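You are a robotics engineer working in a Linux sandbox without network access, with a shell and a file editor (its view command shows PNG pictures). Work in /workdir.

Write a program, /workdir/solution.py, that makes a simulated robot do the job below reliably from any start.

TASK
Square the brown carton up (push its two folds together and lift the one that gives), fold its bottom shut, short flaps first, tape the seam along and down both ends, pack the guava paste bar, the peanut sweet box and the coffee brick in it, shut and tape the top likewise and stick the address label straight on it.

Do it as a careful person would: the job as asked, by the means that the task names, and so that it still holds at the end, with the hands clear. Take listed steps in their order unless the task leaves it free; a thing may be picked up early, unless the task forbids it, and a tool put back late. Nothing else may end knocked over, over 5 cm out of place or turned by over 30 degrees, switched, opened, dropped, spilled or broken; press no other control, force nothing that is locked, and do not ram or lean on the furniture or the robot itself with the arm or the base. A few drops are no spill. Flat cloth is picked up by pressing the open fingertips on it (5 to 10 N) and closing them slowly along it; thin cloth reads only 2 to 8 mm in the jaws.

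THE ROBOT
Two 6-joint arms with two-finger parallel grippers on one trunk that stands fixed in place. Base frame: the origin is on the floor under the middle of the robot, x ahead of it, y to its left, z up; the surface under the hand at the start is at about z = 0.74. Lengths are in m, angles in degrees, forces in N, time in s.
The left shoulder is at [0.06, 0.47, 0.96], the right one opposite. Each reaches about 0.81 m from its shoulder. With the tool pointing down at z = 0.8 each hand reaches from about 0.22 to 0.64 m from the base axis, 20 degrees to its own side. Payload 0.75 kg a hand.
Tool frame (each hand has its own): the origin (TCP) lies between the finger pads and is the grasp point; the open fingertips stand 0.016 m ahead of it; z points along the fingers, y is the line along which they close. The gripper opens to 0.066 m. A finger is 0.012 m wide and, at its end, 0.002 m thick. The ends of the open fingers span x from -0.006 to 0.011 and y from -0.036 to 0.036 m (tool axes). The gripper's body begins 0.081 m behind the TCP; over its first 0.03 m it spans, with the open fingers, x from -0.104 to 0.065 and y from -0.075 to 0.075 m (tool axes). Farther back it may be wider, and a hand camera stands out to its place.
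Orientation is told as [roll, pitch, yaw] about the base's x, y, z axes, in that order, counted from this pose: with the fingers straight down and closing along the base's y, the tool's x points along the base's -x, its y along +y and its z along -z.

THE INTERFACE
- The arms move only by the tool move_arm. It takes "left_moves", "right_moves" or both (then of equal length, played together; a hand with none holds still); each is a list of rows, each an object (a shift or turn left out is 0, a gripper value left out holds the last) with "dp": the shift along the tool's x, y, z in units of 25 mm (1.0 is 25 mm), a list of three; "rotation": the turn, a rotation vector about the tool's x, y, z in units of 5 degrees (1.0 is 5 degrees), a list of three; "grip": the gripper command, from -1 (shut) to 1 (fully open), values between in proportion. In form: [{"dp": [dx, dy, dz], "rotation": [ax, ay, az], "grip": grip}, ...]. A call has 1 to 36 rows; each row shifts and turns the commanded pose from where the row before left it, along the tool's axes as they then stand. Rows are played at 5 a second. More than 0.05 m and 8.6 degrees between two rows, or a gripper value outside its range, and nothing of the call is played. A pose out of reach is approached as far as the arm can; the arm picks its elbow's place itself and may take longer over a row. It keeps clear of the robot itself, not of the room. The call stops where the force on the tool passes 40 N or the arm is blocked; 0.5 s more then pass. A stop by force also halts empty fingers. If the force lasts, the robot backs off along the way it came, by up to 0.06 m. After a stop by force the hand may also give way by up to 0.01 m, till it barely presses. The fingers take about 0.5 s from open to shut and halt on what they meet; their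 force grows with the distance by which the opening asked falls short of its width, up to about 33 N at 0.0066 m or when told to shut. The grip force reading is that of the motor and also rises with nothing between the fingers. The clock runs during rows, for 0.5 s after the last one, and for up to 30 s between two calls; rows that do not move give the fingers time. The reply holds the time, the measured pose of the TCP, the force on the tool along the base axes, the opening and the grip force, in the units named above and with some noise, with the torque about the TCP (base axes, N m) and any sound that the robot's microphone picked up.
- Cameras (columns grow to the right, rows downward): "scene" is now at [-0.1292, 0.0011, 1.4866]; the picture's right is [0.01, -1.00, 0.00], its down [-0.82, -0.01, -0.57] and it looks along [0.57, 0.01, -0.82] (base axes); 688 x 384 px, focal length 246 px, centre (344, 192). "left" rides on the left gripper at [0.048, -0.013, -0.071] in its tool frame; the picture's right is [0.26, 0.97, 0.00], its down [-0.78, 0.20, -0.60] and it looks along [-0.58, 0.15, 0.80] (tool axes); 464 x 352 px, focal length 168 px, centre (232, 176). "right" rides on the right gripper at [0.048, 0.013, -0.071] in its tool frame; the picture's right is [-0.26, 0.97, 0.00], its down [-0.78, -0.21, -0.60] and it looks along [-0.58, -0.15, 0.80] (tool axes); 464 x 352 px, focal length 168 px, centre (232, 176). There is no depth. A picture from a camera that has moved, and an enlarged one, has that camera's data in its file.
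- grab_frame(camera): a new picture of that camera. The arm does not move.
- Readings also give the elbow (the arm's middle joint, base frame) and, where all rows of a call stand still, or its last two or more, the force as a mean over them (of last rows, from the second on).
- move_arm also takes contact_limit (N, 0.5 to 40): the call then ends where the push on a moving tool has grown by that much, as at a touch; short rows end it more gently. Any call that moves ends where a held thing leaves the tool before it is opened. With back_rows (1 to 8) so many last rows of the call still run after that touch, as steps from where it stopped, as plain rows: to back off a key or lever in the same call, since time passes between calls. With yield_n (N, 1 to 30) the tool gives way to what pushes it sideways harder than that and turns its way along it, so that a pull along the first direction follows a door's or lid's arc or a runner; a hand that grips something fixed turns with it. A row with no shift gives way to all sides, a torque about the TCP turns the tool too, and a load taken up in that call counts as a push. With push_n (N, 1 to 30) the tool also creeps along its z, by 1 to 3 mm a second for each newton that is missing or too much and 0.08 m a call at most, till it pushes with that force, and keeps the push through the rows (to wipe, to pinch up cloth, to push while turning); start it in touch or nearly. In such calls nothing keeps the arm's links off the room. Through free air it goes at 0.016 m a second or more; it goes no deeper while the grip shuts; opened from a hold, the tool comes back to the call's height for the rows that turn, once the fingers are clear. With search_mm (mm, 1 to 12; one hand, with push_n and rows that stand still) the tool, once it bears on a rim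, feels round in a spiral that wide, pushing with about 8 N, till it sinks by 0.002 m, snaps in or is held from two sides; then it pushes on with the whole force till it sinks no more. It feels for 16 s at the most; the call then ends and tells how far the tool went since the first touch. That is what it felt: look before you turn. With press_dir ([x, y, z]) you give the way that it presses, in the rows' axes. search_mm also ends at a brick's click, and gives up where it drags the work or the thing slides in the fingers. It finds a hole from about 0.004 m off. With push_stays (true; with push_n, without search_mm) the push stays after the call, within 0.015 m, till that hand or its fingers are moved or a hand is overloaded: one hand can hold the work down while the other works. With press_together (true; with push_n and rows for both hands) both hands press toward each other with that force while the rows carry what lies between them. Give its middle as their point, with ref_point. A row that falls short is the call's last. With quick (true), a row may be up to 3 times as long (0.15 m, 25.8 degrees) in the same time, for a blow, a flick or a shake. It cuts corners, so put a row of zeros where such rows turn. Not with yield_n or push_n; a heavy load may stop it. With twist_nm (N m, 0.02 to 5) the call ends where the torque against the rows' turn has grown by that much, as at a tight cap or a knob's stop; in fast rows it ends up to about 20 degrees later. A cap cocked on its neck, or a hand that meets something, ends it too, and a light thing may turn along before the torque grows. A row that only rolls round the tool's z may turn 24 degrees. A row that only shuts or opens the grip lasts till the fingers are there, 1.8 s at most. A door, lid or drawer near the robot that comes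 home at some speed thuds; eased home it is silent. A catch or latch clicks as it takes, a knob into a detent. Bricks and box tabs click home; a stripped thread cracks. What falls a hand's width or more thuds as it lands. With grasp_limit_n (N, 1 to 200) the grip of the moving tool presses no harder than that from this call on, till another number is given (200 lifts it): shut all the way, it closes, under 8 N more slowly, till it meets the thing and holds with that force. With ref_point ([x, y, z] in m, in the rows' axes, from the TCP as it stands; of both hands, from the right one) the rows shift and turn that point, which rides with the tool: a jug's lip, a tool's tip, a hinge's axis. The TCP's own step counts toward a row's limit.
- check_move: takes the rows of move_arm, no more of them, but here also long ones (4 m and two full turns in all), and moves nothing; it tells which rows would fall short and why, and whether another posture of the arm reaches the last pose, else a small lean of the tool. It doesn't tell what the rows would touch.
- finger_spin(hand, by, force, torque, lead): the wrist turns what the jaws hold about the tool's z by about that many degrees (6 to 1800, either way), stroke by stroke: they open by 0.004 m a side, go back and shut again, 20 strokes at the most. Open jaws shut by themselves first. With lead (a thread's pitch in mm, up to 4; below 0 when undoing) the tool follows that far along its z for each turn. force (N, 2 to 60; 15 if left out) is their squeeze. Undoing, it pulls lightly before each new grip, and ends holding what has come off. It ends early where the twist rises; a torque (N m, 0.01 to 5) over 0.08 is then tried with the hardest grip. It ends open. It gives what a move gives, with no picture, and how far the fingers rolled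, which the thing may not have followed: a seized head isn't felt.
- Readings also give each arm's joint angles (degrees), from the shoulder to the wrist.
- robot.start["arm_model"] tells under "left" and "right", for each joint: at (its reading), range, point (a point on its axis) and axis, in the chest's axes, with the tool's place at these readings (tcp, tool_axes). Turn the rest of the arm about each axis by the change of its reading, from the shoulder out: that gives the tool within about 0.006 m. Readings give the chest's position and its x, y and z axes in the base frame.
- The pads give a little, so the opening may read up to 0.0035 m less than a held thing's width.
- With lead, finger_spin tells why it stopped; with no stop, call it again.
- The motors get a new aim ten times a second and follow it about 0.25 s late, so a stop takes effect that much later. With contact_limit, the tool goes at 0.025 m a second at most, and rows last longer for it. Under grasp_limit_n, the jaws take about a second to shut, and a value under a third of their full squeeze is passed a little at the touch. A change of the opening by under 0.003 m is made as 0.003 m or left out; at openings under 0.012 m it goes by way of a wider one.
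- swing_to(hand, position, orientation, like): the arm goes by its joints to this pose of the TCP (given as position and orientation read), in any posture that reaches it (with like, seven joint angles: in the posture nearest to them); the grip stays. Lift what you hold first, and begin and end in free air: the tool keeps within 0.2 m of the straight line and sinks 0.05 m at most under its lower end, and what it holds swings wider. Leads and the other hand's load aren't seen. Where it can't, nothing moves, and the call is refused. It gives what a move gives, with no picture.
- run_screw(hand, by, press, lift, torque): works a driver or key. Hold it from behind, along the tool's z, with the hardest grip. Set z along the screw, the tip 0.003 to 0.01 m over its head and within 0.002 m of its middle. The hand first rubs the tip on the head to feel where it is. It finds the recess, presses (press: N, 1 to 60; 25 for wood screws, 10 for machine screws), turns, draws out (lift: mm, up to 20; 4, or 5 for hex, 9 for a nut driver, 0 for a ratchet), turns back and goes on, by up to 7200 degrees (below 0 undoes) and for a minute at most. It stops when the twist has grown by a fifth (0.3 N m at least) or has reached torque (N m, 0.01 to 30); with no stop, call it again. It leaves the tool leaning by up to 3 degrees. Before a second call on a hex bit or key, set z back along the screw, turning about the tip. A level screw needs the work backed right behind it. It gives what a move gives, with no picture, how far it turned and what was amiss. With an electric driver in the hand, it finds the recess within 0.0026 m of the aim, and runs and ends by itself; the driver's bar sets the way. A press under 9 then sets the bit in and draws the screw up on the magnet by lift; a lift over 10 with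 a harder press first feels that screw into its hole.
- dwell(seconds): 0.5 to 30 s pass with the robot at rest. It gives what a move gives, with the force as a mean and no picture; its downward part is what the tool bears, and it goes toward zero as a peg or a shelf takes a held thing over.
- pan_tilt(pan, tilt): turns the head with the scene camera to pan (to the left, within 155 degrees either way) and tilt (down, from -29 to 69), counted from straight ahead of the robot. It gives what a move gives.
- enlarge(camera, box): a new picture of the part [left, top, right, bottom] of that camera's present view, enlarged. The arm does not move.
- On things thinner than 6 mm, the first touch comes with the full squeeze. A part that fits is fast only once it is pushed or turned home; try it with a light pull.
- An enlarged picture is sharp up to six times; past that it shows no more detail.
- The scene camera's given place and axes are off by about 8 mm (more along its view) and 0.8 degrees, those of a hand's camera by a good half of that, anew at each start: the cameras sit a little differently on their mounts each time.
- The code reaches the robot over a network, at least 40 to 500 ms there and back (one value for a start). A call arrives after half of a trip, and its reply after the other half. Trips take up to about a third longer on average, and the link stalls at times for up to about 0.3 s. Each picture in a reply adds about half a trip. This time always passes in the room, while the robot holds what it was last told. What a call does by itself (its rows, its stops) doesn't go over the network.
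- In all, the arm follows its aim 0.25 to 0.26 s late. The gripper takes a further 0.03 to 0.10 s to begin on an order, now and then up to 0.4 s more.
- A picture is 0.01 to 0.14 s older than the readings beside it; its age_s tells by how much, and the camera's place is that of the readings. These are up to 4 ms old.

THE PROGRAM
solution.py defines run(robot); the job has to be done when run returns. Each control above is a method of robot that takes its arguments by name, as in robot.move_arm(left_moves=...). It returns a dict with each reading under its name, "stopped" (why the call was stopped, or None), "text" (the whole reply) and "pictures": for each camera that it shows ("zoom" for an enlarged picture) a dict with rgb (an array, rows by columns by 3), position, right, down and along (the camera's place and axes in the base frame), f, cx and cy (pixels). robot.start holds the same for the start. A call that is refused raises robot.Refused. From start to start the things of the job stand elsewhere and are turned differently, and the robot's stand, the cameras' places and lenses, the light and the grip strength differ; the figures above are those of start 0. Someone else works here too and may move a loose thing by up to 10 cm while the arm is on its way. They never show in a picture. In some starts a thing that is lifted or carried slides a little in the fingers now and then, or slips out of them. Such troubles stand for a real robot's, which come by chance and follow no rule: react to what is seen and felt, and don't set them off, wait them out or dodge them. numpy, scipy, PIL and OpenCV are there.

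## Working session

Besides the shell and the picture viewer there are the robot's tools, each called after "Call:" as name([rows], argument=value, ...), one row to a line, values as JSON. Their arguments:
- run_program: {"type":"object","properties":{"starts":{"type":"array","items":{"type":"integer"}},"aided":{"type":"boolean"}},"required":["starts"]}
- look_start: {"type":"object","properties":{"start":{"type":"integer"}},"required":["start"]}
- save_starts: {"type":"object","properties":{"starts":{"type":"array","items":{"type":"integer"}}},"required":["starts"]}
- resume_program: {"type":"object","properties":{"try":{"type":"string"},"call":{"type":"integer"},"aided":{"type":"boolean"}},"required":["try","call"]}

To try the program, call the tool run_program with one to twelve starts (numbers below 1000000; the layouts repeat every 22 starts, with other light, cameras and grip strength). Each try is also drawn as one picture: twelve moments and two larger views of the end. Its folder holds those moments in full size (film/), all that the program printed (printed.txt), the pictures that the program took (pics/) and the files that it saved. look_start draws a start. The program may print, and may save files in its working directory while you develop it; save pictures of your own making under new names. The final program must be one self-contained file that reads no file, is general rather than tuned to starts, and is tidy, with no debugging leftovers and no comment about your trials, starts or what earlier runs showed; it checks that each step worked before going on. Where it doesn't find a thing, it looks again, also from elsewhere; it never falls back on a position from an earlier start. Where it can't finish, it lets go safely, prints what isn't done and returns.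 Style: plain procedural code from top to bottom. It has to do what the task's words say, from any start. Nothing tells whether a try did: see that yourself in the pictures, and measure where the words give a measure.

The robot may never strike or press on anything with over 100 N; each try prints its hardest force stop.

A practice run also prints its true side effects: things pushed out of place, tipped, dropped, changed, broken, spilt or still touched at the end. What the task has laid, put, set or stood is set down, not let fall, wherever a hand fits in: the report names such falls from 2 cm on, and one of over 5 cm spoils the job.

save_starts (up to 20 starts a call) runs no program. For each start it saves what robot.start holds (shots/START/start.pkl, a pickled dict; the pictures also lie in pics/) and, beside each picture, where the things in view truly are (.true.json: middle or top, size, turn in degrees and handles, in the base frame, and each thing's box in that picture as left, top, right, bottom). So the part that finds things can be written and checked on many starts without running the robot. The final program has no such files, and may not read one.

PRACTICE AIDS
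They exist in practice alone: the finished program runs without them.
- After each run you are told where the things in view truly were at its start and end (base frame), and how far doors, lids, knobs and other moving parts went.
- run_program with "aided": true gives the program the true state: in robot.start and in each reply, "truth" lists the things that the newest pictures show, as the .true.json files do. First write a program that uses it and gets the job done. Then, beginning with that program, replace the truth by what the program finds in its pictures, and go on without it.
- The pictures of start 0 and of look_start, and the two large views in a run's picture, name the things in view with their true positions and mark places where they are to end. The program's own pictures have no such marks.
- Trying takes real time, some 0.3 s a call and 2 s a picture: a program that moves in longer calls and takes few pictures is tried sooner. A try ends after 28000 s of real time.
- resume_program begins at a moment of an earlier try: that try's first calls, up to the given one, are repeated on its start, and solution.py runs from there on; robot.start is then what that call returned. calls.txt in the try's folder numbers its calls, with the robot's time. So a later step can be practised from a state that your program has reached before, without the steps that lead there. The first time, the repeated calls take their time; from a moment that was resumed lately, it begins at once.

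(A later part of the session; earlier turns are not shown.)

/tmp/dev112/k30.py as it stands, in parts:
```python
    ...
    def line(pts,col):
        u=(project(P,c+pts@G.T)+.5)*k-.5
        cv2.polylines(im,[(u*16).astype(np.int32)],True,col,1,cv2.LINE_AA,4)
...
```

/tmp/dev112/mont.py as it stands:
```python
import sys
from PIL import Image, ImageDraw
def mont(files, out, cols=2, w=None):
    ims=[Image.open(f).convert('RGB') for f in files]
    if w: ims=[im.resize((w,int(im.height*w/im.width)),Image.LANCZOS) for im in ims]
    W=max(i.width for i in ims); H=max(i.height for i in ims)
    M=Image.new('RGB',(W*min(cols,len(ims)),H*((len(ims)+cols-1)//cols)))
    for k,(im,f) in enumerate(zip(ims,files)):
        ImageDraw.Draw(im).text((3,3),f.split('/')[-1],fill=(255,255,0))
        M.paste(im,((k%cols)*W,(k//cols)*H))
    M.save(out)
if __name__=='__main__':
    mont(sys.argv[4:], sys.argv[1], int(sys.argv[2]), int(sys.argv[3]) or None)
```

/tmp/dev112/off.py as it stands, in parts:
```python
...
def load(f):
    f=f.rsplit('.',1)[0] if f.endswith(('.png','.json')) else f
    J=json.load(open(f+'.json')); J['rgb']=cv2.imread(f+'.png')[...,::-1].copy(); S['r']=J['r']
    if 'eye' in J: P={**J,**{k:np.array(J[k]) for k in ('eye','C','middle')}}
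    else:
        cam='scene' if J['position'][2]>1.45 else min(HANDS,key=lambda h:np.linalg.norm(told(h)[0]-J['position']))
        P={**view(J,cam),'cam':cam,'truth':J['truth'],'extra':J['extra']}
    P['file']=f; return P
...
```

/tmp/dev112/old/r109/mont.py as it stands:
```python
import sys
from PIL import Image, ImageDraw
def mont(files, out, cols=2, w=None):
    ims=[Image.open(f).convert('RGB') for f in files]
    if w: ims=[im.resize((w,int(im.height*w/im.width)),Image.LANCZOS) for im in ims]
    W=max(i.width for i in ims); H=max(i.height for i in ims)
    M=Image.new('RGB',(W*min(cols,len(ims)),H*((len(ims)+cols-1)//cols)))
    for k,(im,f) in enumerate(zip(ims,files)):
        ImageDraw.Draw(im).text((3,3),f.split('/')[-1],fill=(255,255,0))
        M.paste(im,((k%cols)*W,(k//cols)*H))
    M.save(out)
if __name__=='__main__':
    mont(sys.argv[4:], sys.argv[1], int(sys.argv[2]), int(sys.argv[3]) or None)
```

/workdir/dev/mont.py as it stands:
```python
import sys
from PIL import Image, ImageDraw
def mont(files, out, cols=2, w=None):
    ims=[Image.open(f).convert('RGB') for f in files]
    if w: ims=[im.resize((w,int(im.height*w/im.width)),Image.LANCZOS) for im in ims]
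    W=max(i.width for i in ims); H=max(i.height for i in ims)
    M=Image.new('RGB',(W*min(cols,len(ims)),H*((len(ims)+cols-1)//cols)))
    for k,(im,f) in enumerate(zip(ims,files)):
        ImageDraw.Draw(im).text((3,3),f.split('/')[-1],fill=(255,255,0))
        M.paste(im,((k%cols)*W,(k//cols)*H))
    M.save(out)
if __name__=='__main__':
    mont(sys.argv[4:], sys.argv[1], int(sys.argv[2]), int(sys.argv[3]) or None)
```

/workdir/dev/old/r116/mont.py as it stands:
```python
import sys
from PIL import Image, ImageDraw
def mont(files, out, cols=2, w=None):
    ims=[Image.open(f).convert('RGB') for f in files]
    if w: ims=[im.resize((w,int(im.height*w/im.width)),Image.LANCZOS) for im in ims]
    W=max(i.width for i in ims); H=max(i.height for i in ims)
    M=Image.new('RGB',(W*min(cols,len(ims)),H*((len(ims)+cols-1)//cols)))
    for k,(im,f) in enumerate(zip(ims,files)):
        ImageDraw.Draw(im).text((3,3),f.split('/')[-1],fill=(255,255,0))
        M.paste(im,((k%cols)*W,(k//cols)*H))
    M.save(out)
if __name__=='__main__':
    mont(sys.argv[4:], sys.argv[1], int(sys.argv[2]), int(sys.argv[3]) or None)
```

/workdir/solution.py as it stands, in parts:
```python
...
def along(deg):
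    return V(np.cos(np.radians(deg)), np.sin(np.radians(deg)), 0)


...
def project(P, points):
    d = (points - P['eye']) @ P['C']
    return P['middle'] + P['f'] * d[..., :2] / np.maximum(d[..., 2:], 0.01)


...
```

Call:
run_program(starts=[2004,2007,2011,2002,2009,2012,47,1003,1016], aided=true)

```text
start 2004: the program ran to its end; ended at 1301 s after 675 calls; force stops 1, the hardest at 40 N; side effects: none; picture: runs/147_start2004/film.png
truly, at the start (base frame, m): brown carton middle [0.357, 0.129, 0.742], turned -83.0 degrees; guava paste bar middle [0.324, 0.401, 0.759], turned 149.0 degrees; brown carton inside top [0.313, 0.124, 0.828], turned -83.0 degrees; peanut sweet box middle [0.45, 0.343, 0.759], turned -88.0 degrees; coffee brick middle [0.685, 0.3, 0.761], turned 19.0 degrees; address label middle [0.424, -0.438, 0.815], turned -117.0 degrees; brown carton back wall middle [0.378, -0.039, 0.752], turned to 178.0 degrees (shut 90.0, open 0.0); brown carton back bottom flap middle [0.285, -0.05, 0.752], turned to 0.0 degrees (shut 90.0, open 0.0); brown carton back top flap middle [0.471, -0.028, 0.752], turned to 0.0 degrees (shut 90.0, open 0.0); brown carton front bottom flap middle [0.264, 0.118, 0.742], turned to 0.0 degrees (shut 90.0, open 0.0); brown carton left top flap middle [0.442, 0.175, 0.749], turned to 0.0 degrees (shut 90.0, open 0.0); brown carton left wall middle [0.353, 0.164, 0.749], turned to 2.0 degrees (shut 90.0, open 0.0); red tape gun middle [0.434, -0.256, 0.769], turned -5.0 degrees; brown carton left bottom flap middle [0.264, 0.153, 0.749], turned to 0.0 degrees (shut 90.0, open 0.0); brown carton front top flap middle [0.451, 0.141, 0.742], turned to 0.0 degrees (shut 90.0, open 0.0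); leaflet middle [0.74, -0.115, 0.873], turned -94.0 degrees
truly, at the end (base frame, m): brown carton middle [0.48, 0.041, 0.792], turned -24.0 degrees; guava paste bar middle [0.528, -0.055, 0.766], turned -114.0 degrees; brown carton inside top [0.444, -0.038, 0.748], turned -24.0 degrees; peanut sweet box middle [0.369, 0.005, 0.766], turned 71.0 degrees; coffee brick middle [0.449, -0.028, 0.764], turned 67.0 degrees; address label middle [0.428, -0.08, 0.845], turned -113.0 degrees; label feeder middle [0.447, -0.449, 0.777], turned -117.0 degrees; red tape gun middle [0.436, -0.256, 0.769], turned -6.0 degrees
truly, parts that move: brown carton back wall turns from 90 (shut) to 0 (open) degrees: 178 at the start, 45 to 178 on the way, 89.6 at the end; brown carton back bottom flap turns from 90 (shut) to 0 (open) degrees: 0 at the start, 0 to 90.4 on the way, 90 at the end; brown carton back top flap turns from 90 (shut) to 0 (open) degrees: 0 at the start, -2.6 to 90.3 on the way, 90.1 at the end; brown carton front bottom flap turns from 90 (shut) to 0 (open) degrees: 0 at the start, 0 to 90.4 on the way, 90 at the end; brown carton left top flap turns from 90 (shut) to 0 (open) degrees: 0 at the start, 0 to 128 on the way, 89.9 at the end; brown carton left wall turns from 90 (shut) to 0 (open) degrees: 2 at the start, 2 to 135 on the way, 90.4 at the end; brown carton left bottom flap turns from 90 (shut) to 0 (open) degrees: 0 at the start, 0 to 144.5 on the way, 89.7 at the end; brown carton front top flap turns from 90 (shut) to 0 (open) degrees: 0 at the start, -0.1 to 90.3 on the way, 90.2 at the end
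STOP 572.9 stopped in row 4 (left hand): the held thing left the tool; the commanded pose is now the 
RETRY pack ('guava paste bar', -1) a move was cut short (stopped in row 4 (left hand): the held thing left the tool) at 572.9
STOP 654.9 stopped in row 1 (left hand): the force on the tool passed its limit at 40 N (the readings
RETRY pack ('peanut sweet box', 1) a move was cut short (stopped in row 1 (left hand): the force on the tool passed its limit at 40 N (the readings are from after the stop)) at 654.9
STOP 748.4 stopped in row 4 (left hand): the held thing left the tool; the commanded pose is now the 
RETRY pack ('coffee brick', 0) a move was cut short (stopped in row 4 (left hand): the held thing left the tool) at 748.4
The carton is packed, taped and labelled.

start 2007: the program ran to its end; ended at 1043 s after 692 calls; force stops 1, the hardest at 40 N; side effects: none; picture: runs/147_start2007/film.png
truly, at the start (base frame, m): brown carton middle [0.386, 0.149, 0.742], turned -90.0 degrees; guava paste bar middle [0.328, 0.419, 0.759], turned 126.0 degrees; brown carton inside top [0.342, 0.149, 0.828], turned -90.0 degrees; peanut sweet box middle [0.555, 0.333, 0.759], turned -58.0 degrees; coffee brick middle [0.679, 0.294, 0.761], turned -110.0 degrees; address label middle [0.41, -0.486, 0.815], turned -89.0 degrees; brown carton back wall middle [0.387, -0.021, 0.752], turned to 178.0 degrees (shut 90.0, open 0.0); brown carton back bottom flap middle [0.293, -0.021, 0.752], turned to 0.0 degrees (shut 90.0, open 0.0); brown carton back top flap middle [0.481, -0.02, 0.752], turned to 0.0 degrees (shut 90.0, open 0.0); brown carton front bottom flap middle [0.293, 0.148, 0.742], turned to 0.0 degrees (shut 90.0, open 0.0);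 brown carton left wall middle [0.386, 0.184, 0.749], turned to 2.0 degrees (shut 90.0, open 0.0); brown carton left bottom flap middle [0.296, 0.184, 0.749], turned to 0.0 degrees (shut 90.0, open 0.0); brown carton front top flap middle [0.48, 0.149, 0.742], turned to 0.0 degrees (shut 90.0, open 0.0); brown carton left top flap middle [0.476, 0.185, 0.749], turned to 0.0 degrees (shut 90.0, open 0.0); red tape gun middle [0.495, -0.309, 0.769], turned -5.0 degrees
truly, at the end (base frame, m): brown carton middle [0.469, 0.037, 0.792], turned -24.0 degrees; guava paste bar middle [0.516, -0.064, 0.766], turned 65.0 degrees; brown carton inside top [0.434, -0.042, 0.748], turned -24.0 degrees; peanut sweet box middle [0.36, 0.007, 0.766], turned 69.0 degrees; coffee brick middle [0.441, -0.026, 0.764], turned 67.0 degrees; address label middle [0.422, -0.078, 0.845], turned -113.0 degrees; label feeder middle [0.436, -0.485, 0.777], turned -89.0 degrees; red tape gun middle [0.5, -0.311, 0.769], turned -6.0 degrees
truly, parts that move: brown carton back wall turns from 90 (shut) to 0 (open) degrees: 178 at the start, 45 to 178 on the way, 90.2 at the end; brown carton back bottom flap turns from 90 (shut) to 0 (open) degrees: 0 at the start, 0 to 90.4 on the way, 90 at the end; brown carton back top flap turns from 90 (shut) to 0 (open) degrees: 0 at the start, -2.9 to 90.3 on the way, 90.1 at the end; brown carton front bottom flap turns from 90 (shut) to 0 (open) degrees: 0 at the start, -0.4 to 90.3 on the way, 90 at the end; brown carton left wall turns from 90 (shut) to 0 (open) degrees: 2 at the start, 2 to 135 on the way, 89.8 at the end; brown carton left bottom flap turns from 90 (shut) to 0 (open) degrees: 0 at the start, -0.3 to 143.7 on the way, 89.7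 at the end; brown carton front top flap turns from 90 (shut) to 0 (open) degrees: 0 at the start, -1.5 to 90.3 on the way, 90.2 at the end; brown carton left top flap turns from 90 (shut) to 0 (open) degrees: 0 at the start, -0.2 to 128.5 on the way, 89.9 at the end
STOP 86.8 stopped in row 3 (right hand): the force on the tool passed its limit at 40 N (the reading
RETRY square () a move was cut short (stopped in row 3 (right hand): the force on the tool passed its limit at 40 N (the readings are from after the stop)) at 86.8
RETRY pack ('guava paste bar', -1) something was moved while the hand was on its way at 480.8
RETRY pack ('coffee brick', 0) the coffee brick is not between the fingers at 592.9
The carton is packed, taped and labelled.

start 2011: the program ran to its end; ended at 1066 s after 693 calls; force stops 0; side effects: none; picture: runs/147_start2011/film.png
truly, at the start (base frame, m): brown carton middle [0.488, 0.082, 0.742], turned -89.0 degrees; guava paste bar middle [0.417, 0.5, 0.759], turned 121.0 degrees; brown carton inside top [0.443, 0.081, 0.828], turned -89.0 degrees; peanut sweet box middle [0.413, 0.354, 0.759], turned 125.0 degrees; coffee brick middle [0.624, 0.364, 0.761], turned 2.0 degrees; address label middle [0.45, -0.482, 0.815], turned -89.0 degrees; brown carton back bottom flap middle [0.397, -0.09, 0.752], turned to 0.0 degrees (shut 90.0, open 0.0); brown carton back wall middle [0.491, -0.088, 0.752], turned to 178.0 degrees (shut 90.0, open 0.0); brown carton front bottom flap middle [0.394, 0.08, 0.742], turned to 0.0 degrees (shut 90.0, open 0.0); brown carton left bottom flap middle [0.397, 0.115, 0.749], turned to 0.0 degrees (shut 90.0, open 0.0); brown carton left wall middle [0.487, 0.117, 0.749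], turned to 2.0 degrees (shut 90.0, open 0.0); brown carton back top flap middle [0.585, -0.086, 0.752], turned to 0.0 degrees (shut 90.0, open 0.0); brown carton front top flap middle [0.581, 0.084, 0.742], turned to 0.0 degrees (shut 90.0, open 0.0); red tape gun middle [0.507, -0.276, 0.769], turned 10.0 degrees; brown carton left top flap middle [0.577, 0.119, 0.749], turned to 0.0 degrees (shut 90.0, open 0.0)
truly, at the end (base frame, m): brown carton middle [0.473, 0.042, 0.792], turned -23.0 degrees; guava paste bar middle [0.526, -0.057, 0.766], turned 69.0 degrees; brown carton inside top [0.439, -0.038, 0.748], turned -23.0 degrees; peanut sweet box middle [0.366, 0.003, 0.766], turned 65.0 degrees; coffee brick middle [0.449, -0.028, 0.764], turned 68.0 degrees; address label middle [0.431, -0.077, 0.845], turned -113.0 degrees; label feeder middle [0.476, -0.482, 0.777], turned -89.0 degrees; red tape gun middle [0.514, -0.276, 0.769], turned 9.0 degrees
truly, parts that move: brown carton back bottom flap turns from 90 (shut) to 0 (open) degrees: 0 at the start, 0 to 90.4 on the way, 90 at the end; brown carton back wall turns from 90 (shut) to 0 (open) degrees: 178 at the start, 45 to 178 on the way, 90.2 at the end; brown carton front bottom flap turns from 90 (shut) to 0 (open) degrees: 0 at the start, -1.2 to 90.3 on the way, 90 at the end; brown carton left bottom flap turns from 90 (shut) to 0 (open) degrees: 0 at the start, 0 to 143.5 on the way, 89.7 at the end; brown carton left wall turns from 90 (shut) to 0 (open) degrees: 2 at the start, 2 to 135 on the way, 89.8 at the end; brown carton back top flap turns from 90 (shut) to 0 (open) degrees: 0 at the start, -0.9 to 90.3 on the way, 90.2 at the end; brown carton front top flap turns from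 90 (shut) to 0 (open) degrees: 0 at the start, -1.5 to 90.3 on the way, 90.2 at the end; brown carton left top flap turns from 90 (shut) to 0 (open) degrees: 0 at the start, 0 to 128 on the way, 89.9 at the end
STOP 879.1 stopped in row 3 (right hand): the held thing left the tool; the commanded pose is now the
RETRY tape () a move was cut short (stopped in row 3 (right hand): the held thing left the tool) at 879.1
The carton is packed, taped and labelled.

start 2002: the program ran to its end; ended at 1279 s after 744 calls; force stops 1, the hardest at 40 N; side effects: none; picture: runs/147_start2002/film.png
truly, at the start (base frame, m): brown carton middle [0.45, 0.11, 0.742], turned -90.0 degrees; guava paste bar middle [0.307, 0.355, 0.759], turned 1.0 degrees; brown carton inside top [0.405, 0.11, 0.828], turned -90.0 degrees; peanut sweet box middle [0.461, 0.325, 0.759], turned -27.0 degrees; coffee brick middle [0.645, 0.319, 0.761], turned 19.0 degrees; address label middle [0.525, -0.43, 0.815], turned -90.0 degrees; brown carton back bottom flap middle [0.356, -0.06, 0.752], turned to 0.0 degrees (shut 90.0, open 0.0); brown carton left wall middle [0.45, 0.145, 0.749], turned to 2.0 degrees (shut 90.0, open 0.0); brown carton left top flap middle [0.54, 0.145, 0.749], turned to 0.0 degrees (shut 90.0, open 0.0); brown carton left bottom flap middle [0.36, 0.145, 0.749], turned to 0.0 degrees (shut 90.0, open 0.0); brown carton front bottom flap middle [0.356, 0.11, 0.742], turned to 0.0 degrees (shut 90.0, open 0.0); brown carton back wall middle [0.45, -0.06, 0.752], turned to 178.0 degrees (shut 90.0, open 0.0); brown carton front top flap middle [0.544, 0.11, 0.742], turned to 0.0 degrees (shut 90.0, open 0.0); brown carton back top flap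 middle [0.544, -0.06, 0.752], turned to 0.0 degrees (shut 90.0, open 0.0); red tape gun middle [0.449, -0.276, 0.769], turned 2.0 degrees
truly, at the end (base frame, m): brown carton middle [0.466, 0.043, 0.792], turned -24.0 degrees; guava paste bar middle [0.515, -0.061, 0.766], turned -111.0 degrees; brown carton inside top [0.431, -0.037, 0.748], turned -24.0 degrees; peanut sweet box middle [0.359, 0.007, 0.766], turned 69.0 degrees; coffee brick middle [0.436, -0.023, 0.764], turned 67.0 degrees; address label middle [0.418, -0.069, 0.845], turned -111.0 degrees; label feeder middle [0.551, -0.43, 0.777], turned -90.0 degrees; red tape gun middle [0.45, -0.276, 0.769], turned 1.0 degrees
truly, parts that move: brown carton back bottom flap turns from 90 (shut) to 0 (open) degrees: 0 at the start, 0 to 90.4 on the way, 90 at the end; brown carton left wall turns from 90 (shut) to 0 (open) degrees: 2 at the start, 2 to 135 on the way, 89.9 at the end; brown carton left top flap turns from 90 (shut) to 0 (open) degrees: 0 at the start, 0 to 128 on the way, 89.9 at the end; brown carton left bottom flap turns from 90 (shut) to 0 (open) degrees: 0 at the start, -0.3 to 144.1 on the way, 89.7 at the end; brown carton front bottom flap turns from 90 (shut) to 0 (open) degrees: 0 at the start, 0 to 90.3 on the way, 90 at the end; brown carton back wall turns from 90 (shut) to 0 (open) degrees: 178 at the start, 45 to 178 on the way, 90.1 at the end; brown carton front top flap turns from 90 (shut) to 0 (open) degrees: 0 at the start, -1.2 to 90.3 on the way, 90.2 at the end; brown carton back top flap turns from 90 (shut) to 0 (open) degrees: 0 at the start, -1.1 to 90.3 on the way, 90.1 at the end
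STOP 130.3 stopped in row 3 (right hand): the force on the tool passed its limit at 40 N (the reading
RETRY square () a move was cut short (stopped in row 3 (right hand): the force on the tool passed its limit at 40 N (the readings are from after the stop)) at 130.3
RETRY square () the carton's corner is not between the fingers at 189.3
STOP 622.5 stopped in row 4 (left hand): the held thing left the tool; the commanded pose is now the 
RETRY pack ('guava paste bar', -1) a move was cut short (stopped in row 4 (left hand): the held thing left the tool) at 622.5
RETRY pack ('coffee brick', 0) something was moved while the hand was on its way at 733.3
STOP 773.7 stopped in row 4 (left hand): the held thing left the tool; the commanded pose is now the 
RETRY pack ('coffee brick', 0) a move was cut short (stopped in row 4 (left hand): the held thing left the tool) at 773.7
The carton is packed, taped and labelled.

start 2009: the program ran to its end; ended at 1147 s after 618 calls; force stops 0; side effects: none; picture: runs/147_start2009/film.png
truly, at the start (base frame, m): brown carton middle [0.45, 0.095, 0.742], turned -83.0 degrees; guava paste bar middle [0.316, 0.414, 0.759], turned 84.0 degrees; brown carton inside top [0.406, 0.09, 0.828], turned -83.0 degrees; peanut sweet box middle [0.42, 0.452, 0.759], turned 100.0 degrees; coffee brick middle [0.518, 0.393, 0.761], turned -95.0 degrees; address label middle [0.484, -0.43, 0.815], turned -83.0 degrees; brown carton back bottom flap middle [0.377, -0.085, 0.752], turned to 0.0 degrees (shut 90.0, open 0.0); brown carton front bottom flap middle [0.357, 0.084, 0.742], turned to 0.0 degrees (shut 90.0, open 0.0); brown carton back wall middle [0.47, -0.074, 0.752], turned to 178.0 degrees (shut 90.0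, open 0.0); brown carton left bottom flap middle [0.357, 0.119, 0.749], turned to 0.0 degrees (shut 90.0, open 0.0); brown carton left wall middle [0.446, 0.13, 0.749], turned to 2.0 degrees (shut 90.0, open 0.0); brown carton back top flap middle [0.563, -0.063, 0.752], turned to 0.0 degrees (shut 90.0, open 0.0); brown carton front top flap middle [0.543, 0.106, 0.742], turned to 0.0 degrees (shut 90.0, open 0.0); brown carton left top flap middle [0.536, 0.14, 0.749], turned to 0.0 degrees (shut 90.0, open 0.0); red tape gun middle [0.496, -0.256, 0.769], turned -5.0 degrees; leaflet middle [0.742, 0.103, 0.873], turned -82.0 degrees
truly, at the end (base frame, m): brown carton middle [0.477, 0.043, 0.792], turned -24.0 degrees; guava paste bar middle [0.533, -0.054, 0.766], turned 66.0 degrees; brown carton inside top [0.442, -0.036, 0.748], turned -24.0 degrees; peanut sweet box middle [0.368, 0.005, 0.766], turned 68.0 degrees; coffee brick middle [0.45, -0.025, 0.764], turned 67.0 degrees; address label middle [0.428, -0.075, 0.845], turned -113.0 degrees; label feeder middle [0.51, -0.427, 0.777], turned -83.0 degrees; red tape gun middle [0.503, -0.255, 0.769], turned -6.0 degrees
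truly, parts that move: brown carton back bottom flap turns from 90 (shut) to 0 (open) degrees: 0 at the start, 0 to 90.4 on the way, 90 at the end; brown carton front bottom flap turns from 90 (shut) to 0 (open) degrees: 0 at the start, 0 to 90.3 on the way, 90 at the end; brown carton back wall turns from 90 (shut) to 0 (open) degrees: 178 at the start, 45 to 178 on the way, 89.9 at the end; brown carton left bottom flap turns from 90 (shut) to 0 (open) degrees: 0 at the start, 0 to 143.4 on the way, 89.7 at the end; brown carton left wall turns from 90 (shut) to 0 (open) degrees: 2 at the start, 2 to 135 on the way, 90.1 at the end; brown carton back top flap turns from 90 (shut) to 0 (open) degrees: 0 at the start, -1.3 to 90.3 on the way, 90.1 at the end; brown carton front top flap turns from 90 (shut) to 0 (open) degrees: 0 at the start, -1.5 to 90.3 on the way, 90.2 at the end; brown carton left top flap turns from 90 (shut) to 0 (open) degrees: 0 at the start, 0 to 128.1 on the way, 89.9 at the end
The carton is packed, taped and labelled.

start 2012: the program ran to its end; ended at 948 s after 654 calls; force stops 0; side effects: none; picture: runs/147_start2012/film.png
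truly, at the start (base frame, m): brown carton middle [0.367, 0.118, 0.742], turned -64.0 degrees; guava paste bar middle [0.294, 0.388, 0.759], turned 45.0 degrees; brown carton inside top [0.327, 0.099, 0.828], turned -64.0 degrees; peanut sweet box middle [0.406, 0.364, 0.759], turned -98.0 degrees; coffee brick middle [0.606, 0.372, 0.761], turned 27.0 degrees; brown carton back bottom flap middle [0.359, -0.075, 0.752], turned to 0.0 degrees (shut 90.0, open 0.0); brown carton back wall middle [0.443, -0.034, 0.752], turned to 178.0 degrees (shut 90.0, open 0.0); brown carton front bottom flap middle [0.283, 0.077, 0.742], turned to 0.0 degrees (shut 90.0, open 0.0); brown carton left bottom flap middle [0.271, 0.11, 0.749], turned to 0.0 degrees (shut 90.0, open 0.0); brown carton left wall middle [0.351, 0.15, 0.749], turned to 2.0 degrees (shut 90.0, open 0.0); brown carton back top flap middle [0.527, 0.008, 0.752], turned to 0.0 degrees (shut 90.0, open 0.0); brown carton front top flap middle [0.451, 0.16, 0.742], turned to 0.0 degrees (shut 90.0, open 0.0); brown carton left top flap middle [0.432, 0.19, 0.749], turned to 0.0 degrees (shut 90.0, open 0.0); red tape gun middle [0.383, -0.267, 0.769], turned -6.0 degrees; leaflet middle [0.712, -0.026, 0.873], turned -91.0 degrees
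truly, at the end (base frame, m): brown carton middle [0.467, 0.043, 0.792], turned -23.0 degrees; guava paste bar middle [0.519, -0.053, 0.766], turned -109.0 degrees; brown carton inside top [0.433, -0.037, 0.748], turned -23.0 degrees; peanut sweet box middle [0.357, 0.004, 0.766], turned -117.0 degrees; coffee brick middle [0.441, -0.024, 0.764], turned 67.0 degrees; address label middle [0.428, -0.082, 0.845], turned -113.0 degrees; label feeder middle [0.627, -0.432, 0.777], turned -90.0 degrees; red tape gun middle [0.394, -0.274, 0.769], turned -9.0 degrees
truly, parts that move: brown carton back bottom flap turns from 90 (shut) to 0 (open) degrees: 0 at the start, 0 to 90.4 on the way, 90 at the end; brown carton back wall turns from 90 (shut) to 0 (open) degrees: 178 at the start, 45 to 178 on the way, 89.6 at the end; brown carton front bottom flap turns from 90 (shut) to 0 (open) degrees: 0 at the start, 0 to 90.3 on the way, 90 at the end; brown carton left bottom flap turns from 90 (shut) to 0 (open) degrees: 0 at the start, 0 to 143.8 on the way, 89.7 at the end; brown carton left wall turns from 90 (shut) to 0 (open) degrees: 2 at the start, 2 to 135 on the way, 90.4 at the end; brown carton back top flap turns from 90 (shut) to 0 (open) degrees: 0 at the start, -2.4 to 90.3 on the way, 90.1 at the end; brown carton front top flap turns from 90 (shut) to 0 (open) degrees: 0 at the start, -1.5 to 90.3 on the way, 90.2 at the end; brown carton left top flap turns from 90 (shut) to 0 (open) degrees: 0 at the start, 0 to 128 on the way, 89.9 at the end
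STOP 375.8 stopped in row 9 (right hand): the held thing left the tool; the commanded pose is now the
RETRY tape () a move was cut short (stopped in row 9 (right hand): the held thing left the tool) at 375.8
The carton is packed, taped and labelled.

start 47: the program ran to its end; ended at 886 s after 613 calls; force stops 0; side effects: none; picture: runs/147_start47/film.png
truly, at the start (base frame, m): guava paste bar middle [0.385, 0.406, 0.759], turned 57.0 degrees; brown carton inside top [0.391, 0.114, 0.828], turned -96.0 degrees; peanut sweet box middle [0.532, 0.4, 0.759], turned -79.0 degrees; coffee brick middle [0.676, 0.302, 0.761], turned 1.0 degrees; address label middle [0.487, -0.466, 0.815], turned -85.0 degrees; brown carton back bottom flap middle [0.325, -0.05, 0.752], turned to 0.0 degrees (shut 90.0, open 0.0); brown carton back wall middle [0.418, -0.059, 0.752], turned to 178.0 degrees (shut 90.0, open 0.0); brown carton left bottom flap middle [0.35, 0.154, 0.749], turned to 0.0 degrees (shut 90.0, open 0.0); brown carton back top flap middle [0.512, -0.069, 0.752], turned to 0.0 degrees (shut 90.0, open 0.0); brown carton front bottom flap middle [0.342, 0.119, 0.742], turned to 0.0 degrees (shut 90.0, open 0.0); brown carton left wall middle [0.439, 0.145, 0.749], turned to 2.0 degrees (shut 90.0, open 0.0); brown carton front top flap middle [0.529, 0.1, 0.742], turned to 0.0 degrees (shut 90.0, open 0.0); brown carton left top flap middle [0.529, 0.135, 0.749], turned to 0.0 degrees (shut 90.0, open 0.0); red tape gun middle [0.556, -0.304, 0.769], turned 4.0 degrees
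truly, at the end (base frame, m): brown carton middle [0.466, 0.038, 0.792], turned -23.0 degrees; guava paste bar middle [0.522, -0.06, 0.766], turned -115.0 degrees; brown carton inside top [0.431, -0.041, 0.748], turned -23.0 degrees; peanut sweet box middle [0.357, 0.0, 0.766], turned 65.0 degrees; coffee brick middle [0.438, -0.028, 0.764], turned 67.0 degrees; address label middle [0.417, -0.081, 0.845], turned -113.0 degrees; label feeder middle [0.513, -0.464, 0.777], turned -85.0 degrees
truly, parts that move: brown carton back bottom flap turns from 90 (shut) to 0 (open) degrees: 0 at the start, 0 to 90.4 on the way, 90 at the end; brown carton back wall turns from 90 (shut) to 0 (open) degrees: 178 at the start, 45 to 178 on the way, 90.1 at the end; brown carton left bottom flap turns from 90 (shut) to 0 (open) degrees: 0 at the start, 0 to 143.7 on the way, 89.7 at the end; brown carton back top flap turns from 90 (shut) to 0 (open) degrees: 0 at the start, -1.2 to 90.3 on the way, 90.2 at the end; brown carton front bottom flap turns from 90 (shut) to 0 (open) degrees: 0 at the start, 0 to 90.4 on the way, 90 at the end; brown carton left wall turns from 90 (shut) to 0 (open) degrees: 2 at the start, 2 to 135 on the way, 89.9 at the end; brown carton front top flap turns from 90 (shut) to 0 (open) degrees: 0 at the start, -1.5 to 90.3 on the way, 90.2 at the end; brown carton left top flap turns from 90 (shut) to 0 (open) degrees: 0 at the start, 0 to 127.9 on the way, 89.9 at the end
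The carton is packed, taped and labelled.

start 1003: the program ran to its end; ended at 1297 s after 693 calls; force stops 1, the hardest at 40 N; side effects: none; picture: runs/147_start1003/film.png
truly, at the start (base frame, m): guava paste bar middle [0.297, 0.402, 0.759], turned 87.0 degrees; brown carton inside top [0.405, 0.11, 0.828], turned -90.0 degrees; peanut sweet box middle [0.451, 0.366, 0.759], turned -149.0 degrees; coffee brick middle [0.603, 0.367, 0.761], turned -43.0 degrees; address label middle [0.525, -0.43, 0.815], turned -90.0 degrees; brown carton back bottom flap middle [0.356, -0.06, 0.752], turned to 0.0 degrees (shut 90.0, open 0.0); brown carton left bottom flap middle [0.36, 0.145, 0.749], turned to 0.0 degrees (shut 90.0, open 0.0); brown carton front bottom flap middle [0.356, 0.11, 0.742], turned to 0.0 degrees (shut 90.0, open 0.0); brown carton back wall middle [0.45, -0.06, 0.752], turned to 178.0 degrees (shut 90.0, open 0.0); brown carton left wall middle [0.45, 0.145, 0.749], turned to 2.0 degrees (shut 90.0, open 0.0); brown carton left top flap middle [0.54, 0.145, 0.749], turned to 0.0 degrees (shut 90.0, open 0.0); brown carton back top flap middle [0.544, -0.06, 0.752], turned to 0.0 degrees (shut 90.0, open 0.0); brown carton front top flap middle [0.544, 0.11, 0.742], turned to 0.0 degrees (shut 90.0, open 0.0); red tape gun middle [0.449, -0.276, 0.769], turned 2.0 degrees
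truly, at the end (base frame, m): brown carton middle [0.459, 0.042, 0.792], turned -24.0 degrees; guava paste bar middle [0.505, -0.059, 0.766], turned 68.0 degrees; brown carton inside top [0.424, -0.038, 0.748], turned -24.0 degrees; peanut sweet box middle [0.352, 0.006, 0.766], turned 62.0 degrees; coffee brick middle [0.431, -0.027, 0.764], turned 67.0 degrees; address label middle [0.412, -0.07, 0.845], turned -114.0 degrees; label feeder middle [0.551, -0.43, 0.777], turned -90.0 degrees; red tape gun middle [0.452, -0.276, 0.769], turned 2.0 degrees
truly, parts that move: brown carton back bottom flap turns from 90 (shut) to 0 (open) degrees: 0 at the start, 0 to 90.4 on the way, 90 at the end; brown carton left bottom flap turns from 90 (shut) to 0 (open) degrees: 0 at the start, 0 to 143.5 on the way, 89.7 at the end; brown carton front bottom flap turns from 90 (shut) to 0 (open) degrees: 0 at the start, 0 to 90.3 on the way, 90 at the end; brown carton back wall turns from 90 (shut) to 0 (open) degrees: 178 at the start, 45 to 178 on the way, 89.6 at the end; brown carton left wall turns from 90 (shut) to 0 (open) degrees: 2 at the start, 2 to 135 on the way, 90.4 at the end; brown carton left top flap turns from 90 (shut) to 0 (open) degrees: 0 at the start, 0 to 128.1 on the way, 89.9 at the end; brown carton back top flap turns from 90 (shut) to 0 (open) degrees: 0 at the start, -2.2 to 90.3 on the way, 90.2 at the end; brown carton front top flap turns from 90 (shut) to 0 (open) degrees: 0 at the start, -1.5 to 90.3 on the way, 90.2 at the end
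RETRY pack ('peanut sweet box', 1) something was moved while the hand was on its way at 620.2
RETRY pack ('peanut sweet box', 1) something was moved while the hand was on its way at 639.4
STOP 684.3 stopped in row 2 (left hand): the force on the tool passed its limit at 40 N (the readings
RETRY pack ('peanut sweet box', 1) a move was cut short (stopped in row 2 (left hand): the force on the tool passed its limit at 40 N (the readings are from after the stop)) at 684.3
The carton is packed, taped and labelled.

start 1016: the program ran to its end; ended at 1059 s after 634 calls; force stops 0; side effects: none; picture: runs/147_start1016/film.png
truly, at the start (base frame, m): brown carton middle [0.433, 0.142, 0.742], turned -94.0 degrees; guava paste bar middle [0.325, 0.411, 0.759], turned 55.0 degrees; brown carton inside top [0.389, 0.145, 0.828], turned -94.0 degrees; peanut sweet box middle [0.444, 0.364, 0.759], turned -106.0 degrees; coffee brick middle [0.563, 0.363, 0.761], turned 105.0 degrees; address label middle [0.525, -0.43, 0.815], turned -90.0 degrees; brown carton back bottom flap middle [0.329, -0.021, 0.752], turned to 0.0 degrees (shut 90.0, open 0.0); brown carton back wall middle [0.422, -0.027, 0.752], turned to 178.0 degrees (shut 90.0, open 0.0); brown carton back top flap middle [0.516, -0.033, 0.752], turned to 0.0 degrees (shut 90.0, open 0.0); brown carton front bottom flap middle [0.34, 0.148, 0.742], turned to 0.0 degrees (shut 90.0, open 0.0); brown carton left bottom flap middle [0.346, 0.183, 0.749], turned to 0.0 degrees (shut 90.0, open 0.0); brown carton left wall middle [0.435, 0.177, 0.749], turned to 2.0 degrees (shut 90.0, open 0.0); brown carton front top flap middle [0.527, 0.136, 0.742], turned to 0.0 degrees (shut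 90.0, open 0.0); brown carton left top flap middle [0.525, 0.172, 0.749], turned to 0.0 degrees (shut 90.0, open 0.0); red tape gun middle [0.449, -0.276, 0.769], turned 2.0 degrees
truly, at the end (base frame, m): brown carton middle [0.475, 0.038, 0.792], turned -24.0 degrees; guava paste bar middle [0.524, -0.063, 0.766], turned -110.0 degrees; brown carton inside top [0.439, -0.041, 0.748], turned -24.0 degrees; peanut sweet box middle [0.367, 0.004, 0.766], turned 70.0 degrees; coffee brick middle [0.445, -0.025, 0.764], turned -113.0 degrees; address label middle [0.427, -0.071, 0.845], turned -114.0 degrees; label feeder middle [0.551, -0.43, 0.777], turned -90.0 degrees; red tape gun middle [0.456, -0.272, 0.769], turned 2.0 degrees
truly, parts that move: brown carton back bottom flap turns from 90 (shut) to 0 (open) degrees: 0 at the start, 0 to 90.4 on the way, 90 at the end; brown carton back wall turns from 90 (shut) to 0 (open) degrees: 178 at the start, 45 to 178 on the way, 89.9 at the end; brown carton back top flap turns from 90 (shut) to 0 (open) degrees: 0 at the start, -2.4 to 90.3 on the way, 89.9 at the end; brown carton front bottom flap turns from 90 (shut) to 0 (open) degrees: 0 at the start, 0 to 90.3 on the way, 90 at the end; brown carton left bottom flap turns from 90 (shut) to 0 (open) degrees: 0 at the start, 0 to 144 on the way, 89.7 at the end; brown carton left wall turns from 90 (shut) to 0 (open) degrees: 2 at the start, 2 to 135 on the way, 90.1 at the end; brown carton front top flap turns from 90 (shut) to 0 (open) degrees: 0 at the start, -1.5 to 90.3 on the way, 90.2 at the end; brown carton left top flap turns from 90 (shut) to 0 (open) degrees: 0 at the start, 0 to 128.1 on the way, 89.9 at the end
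The carton is packed, taped and labelled.
```

```bash
cd /workdir/dev; cp old/f146/solution.py ../solution.py; cmp ../solution.py ../runs/146_start2001/solution.py && echo "tidy file restored"; F=""; for s in 2004 2007 2011 2002 2009 2012 47 1003 1016; do F="$F $(find ../runs/147_start$s -name 'far5.png') $(find ../runs/147_start$s -name 'far12.png')"; done; echo $F | wc -w; python3 mont.py /tmp/m.png 6 310 $F
```

```text
tidy file restored
18
```

View /tmp/m.png

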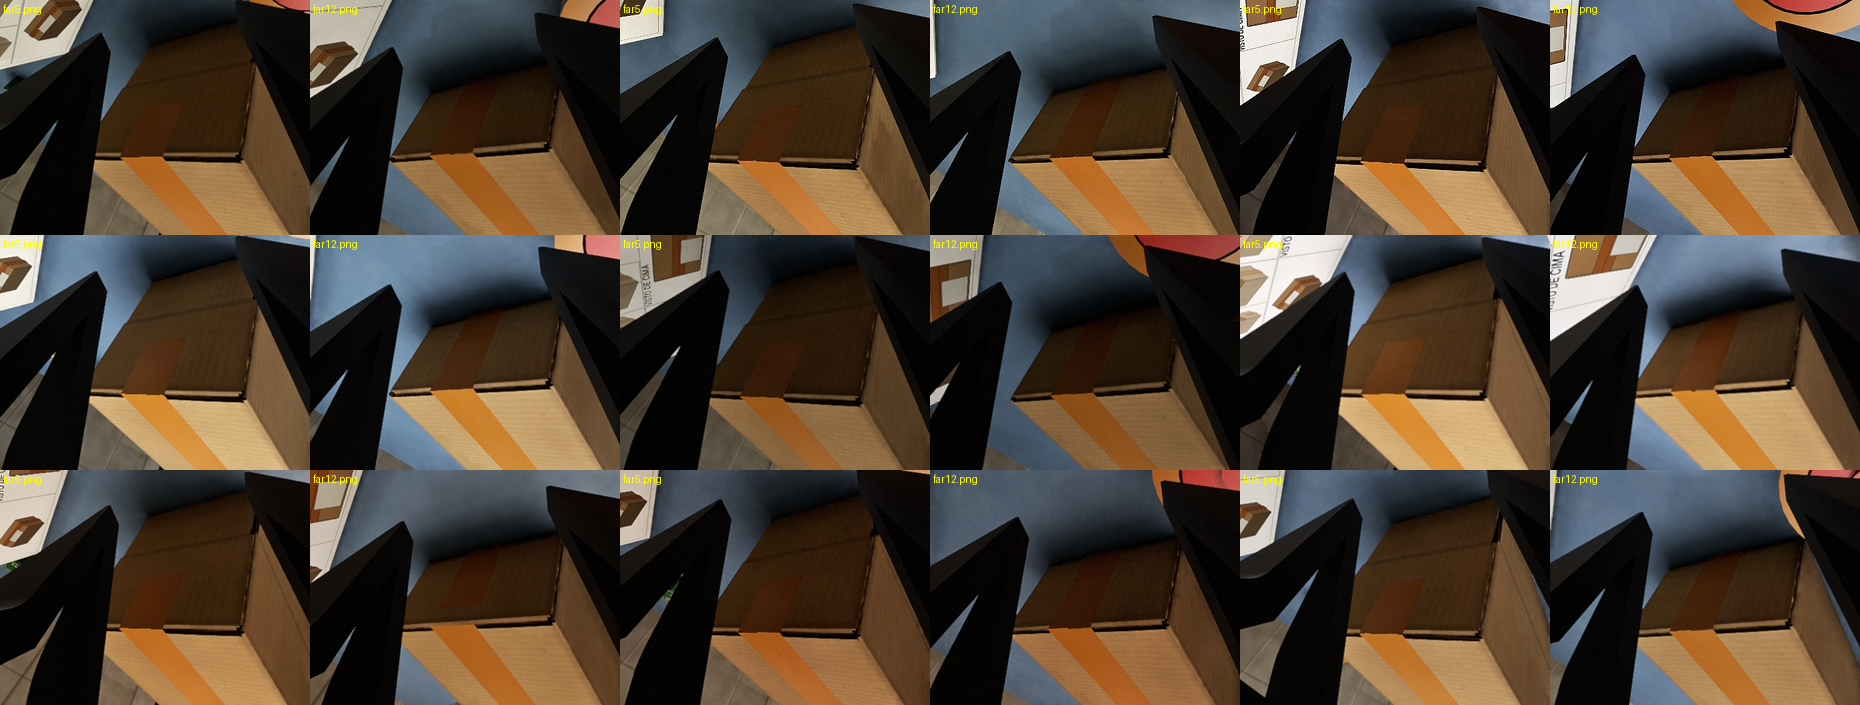

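```bash
cd /workdir/dev; cat > k84.py <<'EOF'
import sys, glob, pickle, numpy as np, cv2
sys.path.insert(0, 'old/f146')
import solution as s
tiles = []
for st in sys.argv[2:]:
    for k in (5, 12):
        f = glob.glob('../runs/%s_start%s/**/far%d.pkl' % (sys.argv[1], st, k), recursive=True)
        if not f: continue
        P, m, yaw, rim = pickle.load(open(f[0], 'rb'))
        t, n = s.along(yaw + 90), s.along(yaw)
        u, z = np.meshgrid(np.linspace(0.1, -0.1, 300), np.linspace(0.02, -0.11, 195))
        pts = m - 0.1225 * t + u[..., None] * n + (rim + z)[..., None] * s.Z
        px = s.project(P, pts.reshape(-1, 3)).reshape(195, 300, 2).astype('f')
        im = cv2.remap(P['rgb'], px[..., 0], px[..., 1], cv2.INTER_LINEAR).astype('f')
        im = np.clip(im * 130 / im[60:120, 100:200].mean(axis=(0, 1)).max(), 0, 255).astype(np.uint8)
        im = np.ascontiguousarray(im[..., ::-1])
        cv2.putText(im, '%s %s' % (st, 'bottom' if k == 5 else 'top'), (3, 188), 0, 0.5, (255, 255, 255))
        for zz in range(0, 101, 20): cv2.line(im, (290, 30 + int(zz * 1.5)), (299, 30 + int(zz * 1.5)), (255, 255, 255))
        tiles.append(im)
while len(tiles) % 6: tiles.append(tiles[0] * 0)
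cv2.imwrite('/tmp/m.png', np.vstack([np.hstack(tiles[i:i + 6]) for i in range(0, len(tiles), 6)]))
EOF
python3 k84.py 147 2004 2007 2011 2002 2009 2012 47 1003 1016; python3 - <<'EOF'
import cv2,glob,numpy as np
im=cv2.imread(glob.glob('/workdir/runs/147_start47/**/far12.png',recursive=True)[0]); 
im=(255*(im/255.)**0.55).astype(np.uint8); cv2.imwrite('/tmp/a.png',cv2.resize(im,None,fx=2,fy=2,interpolation=cv2.INTER_CUBIC))
EOF
```

```text
(no output)
```

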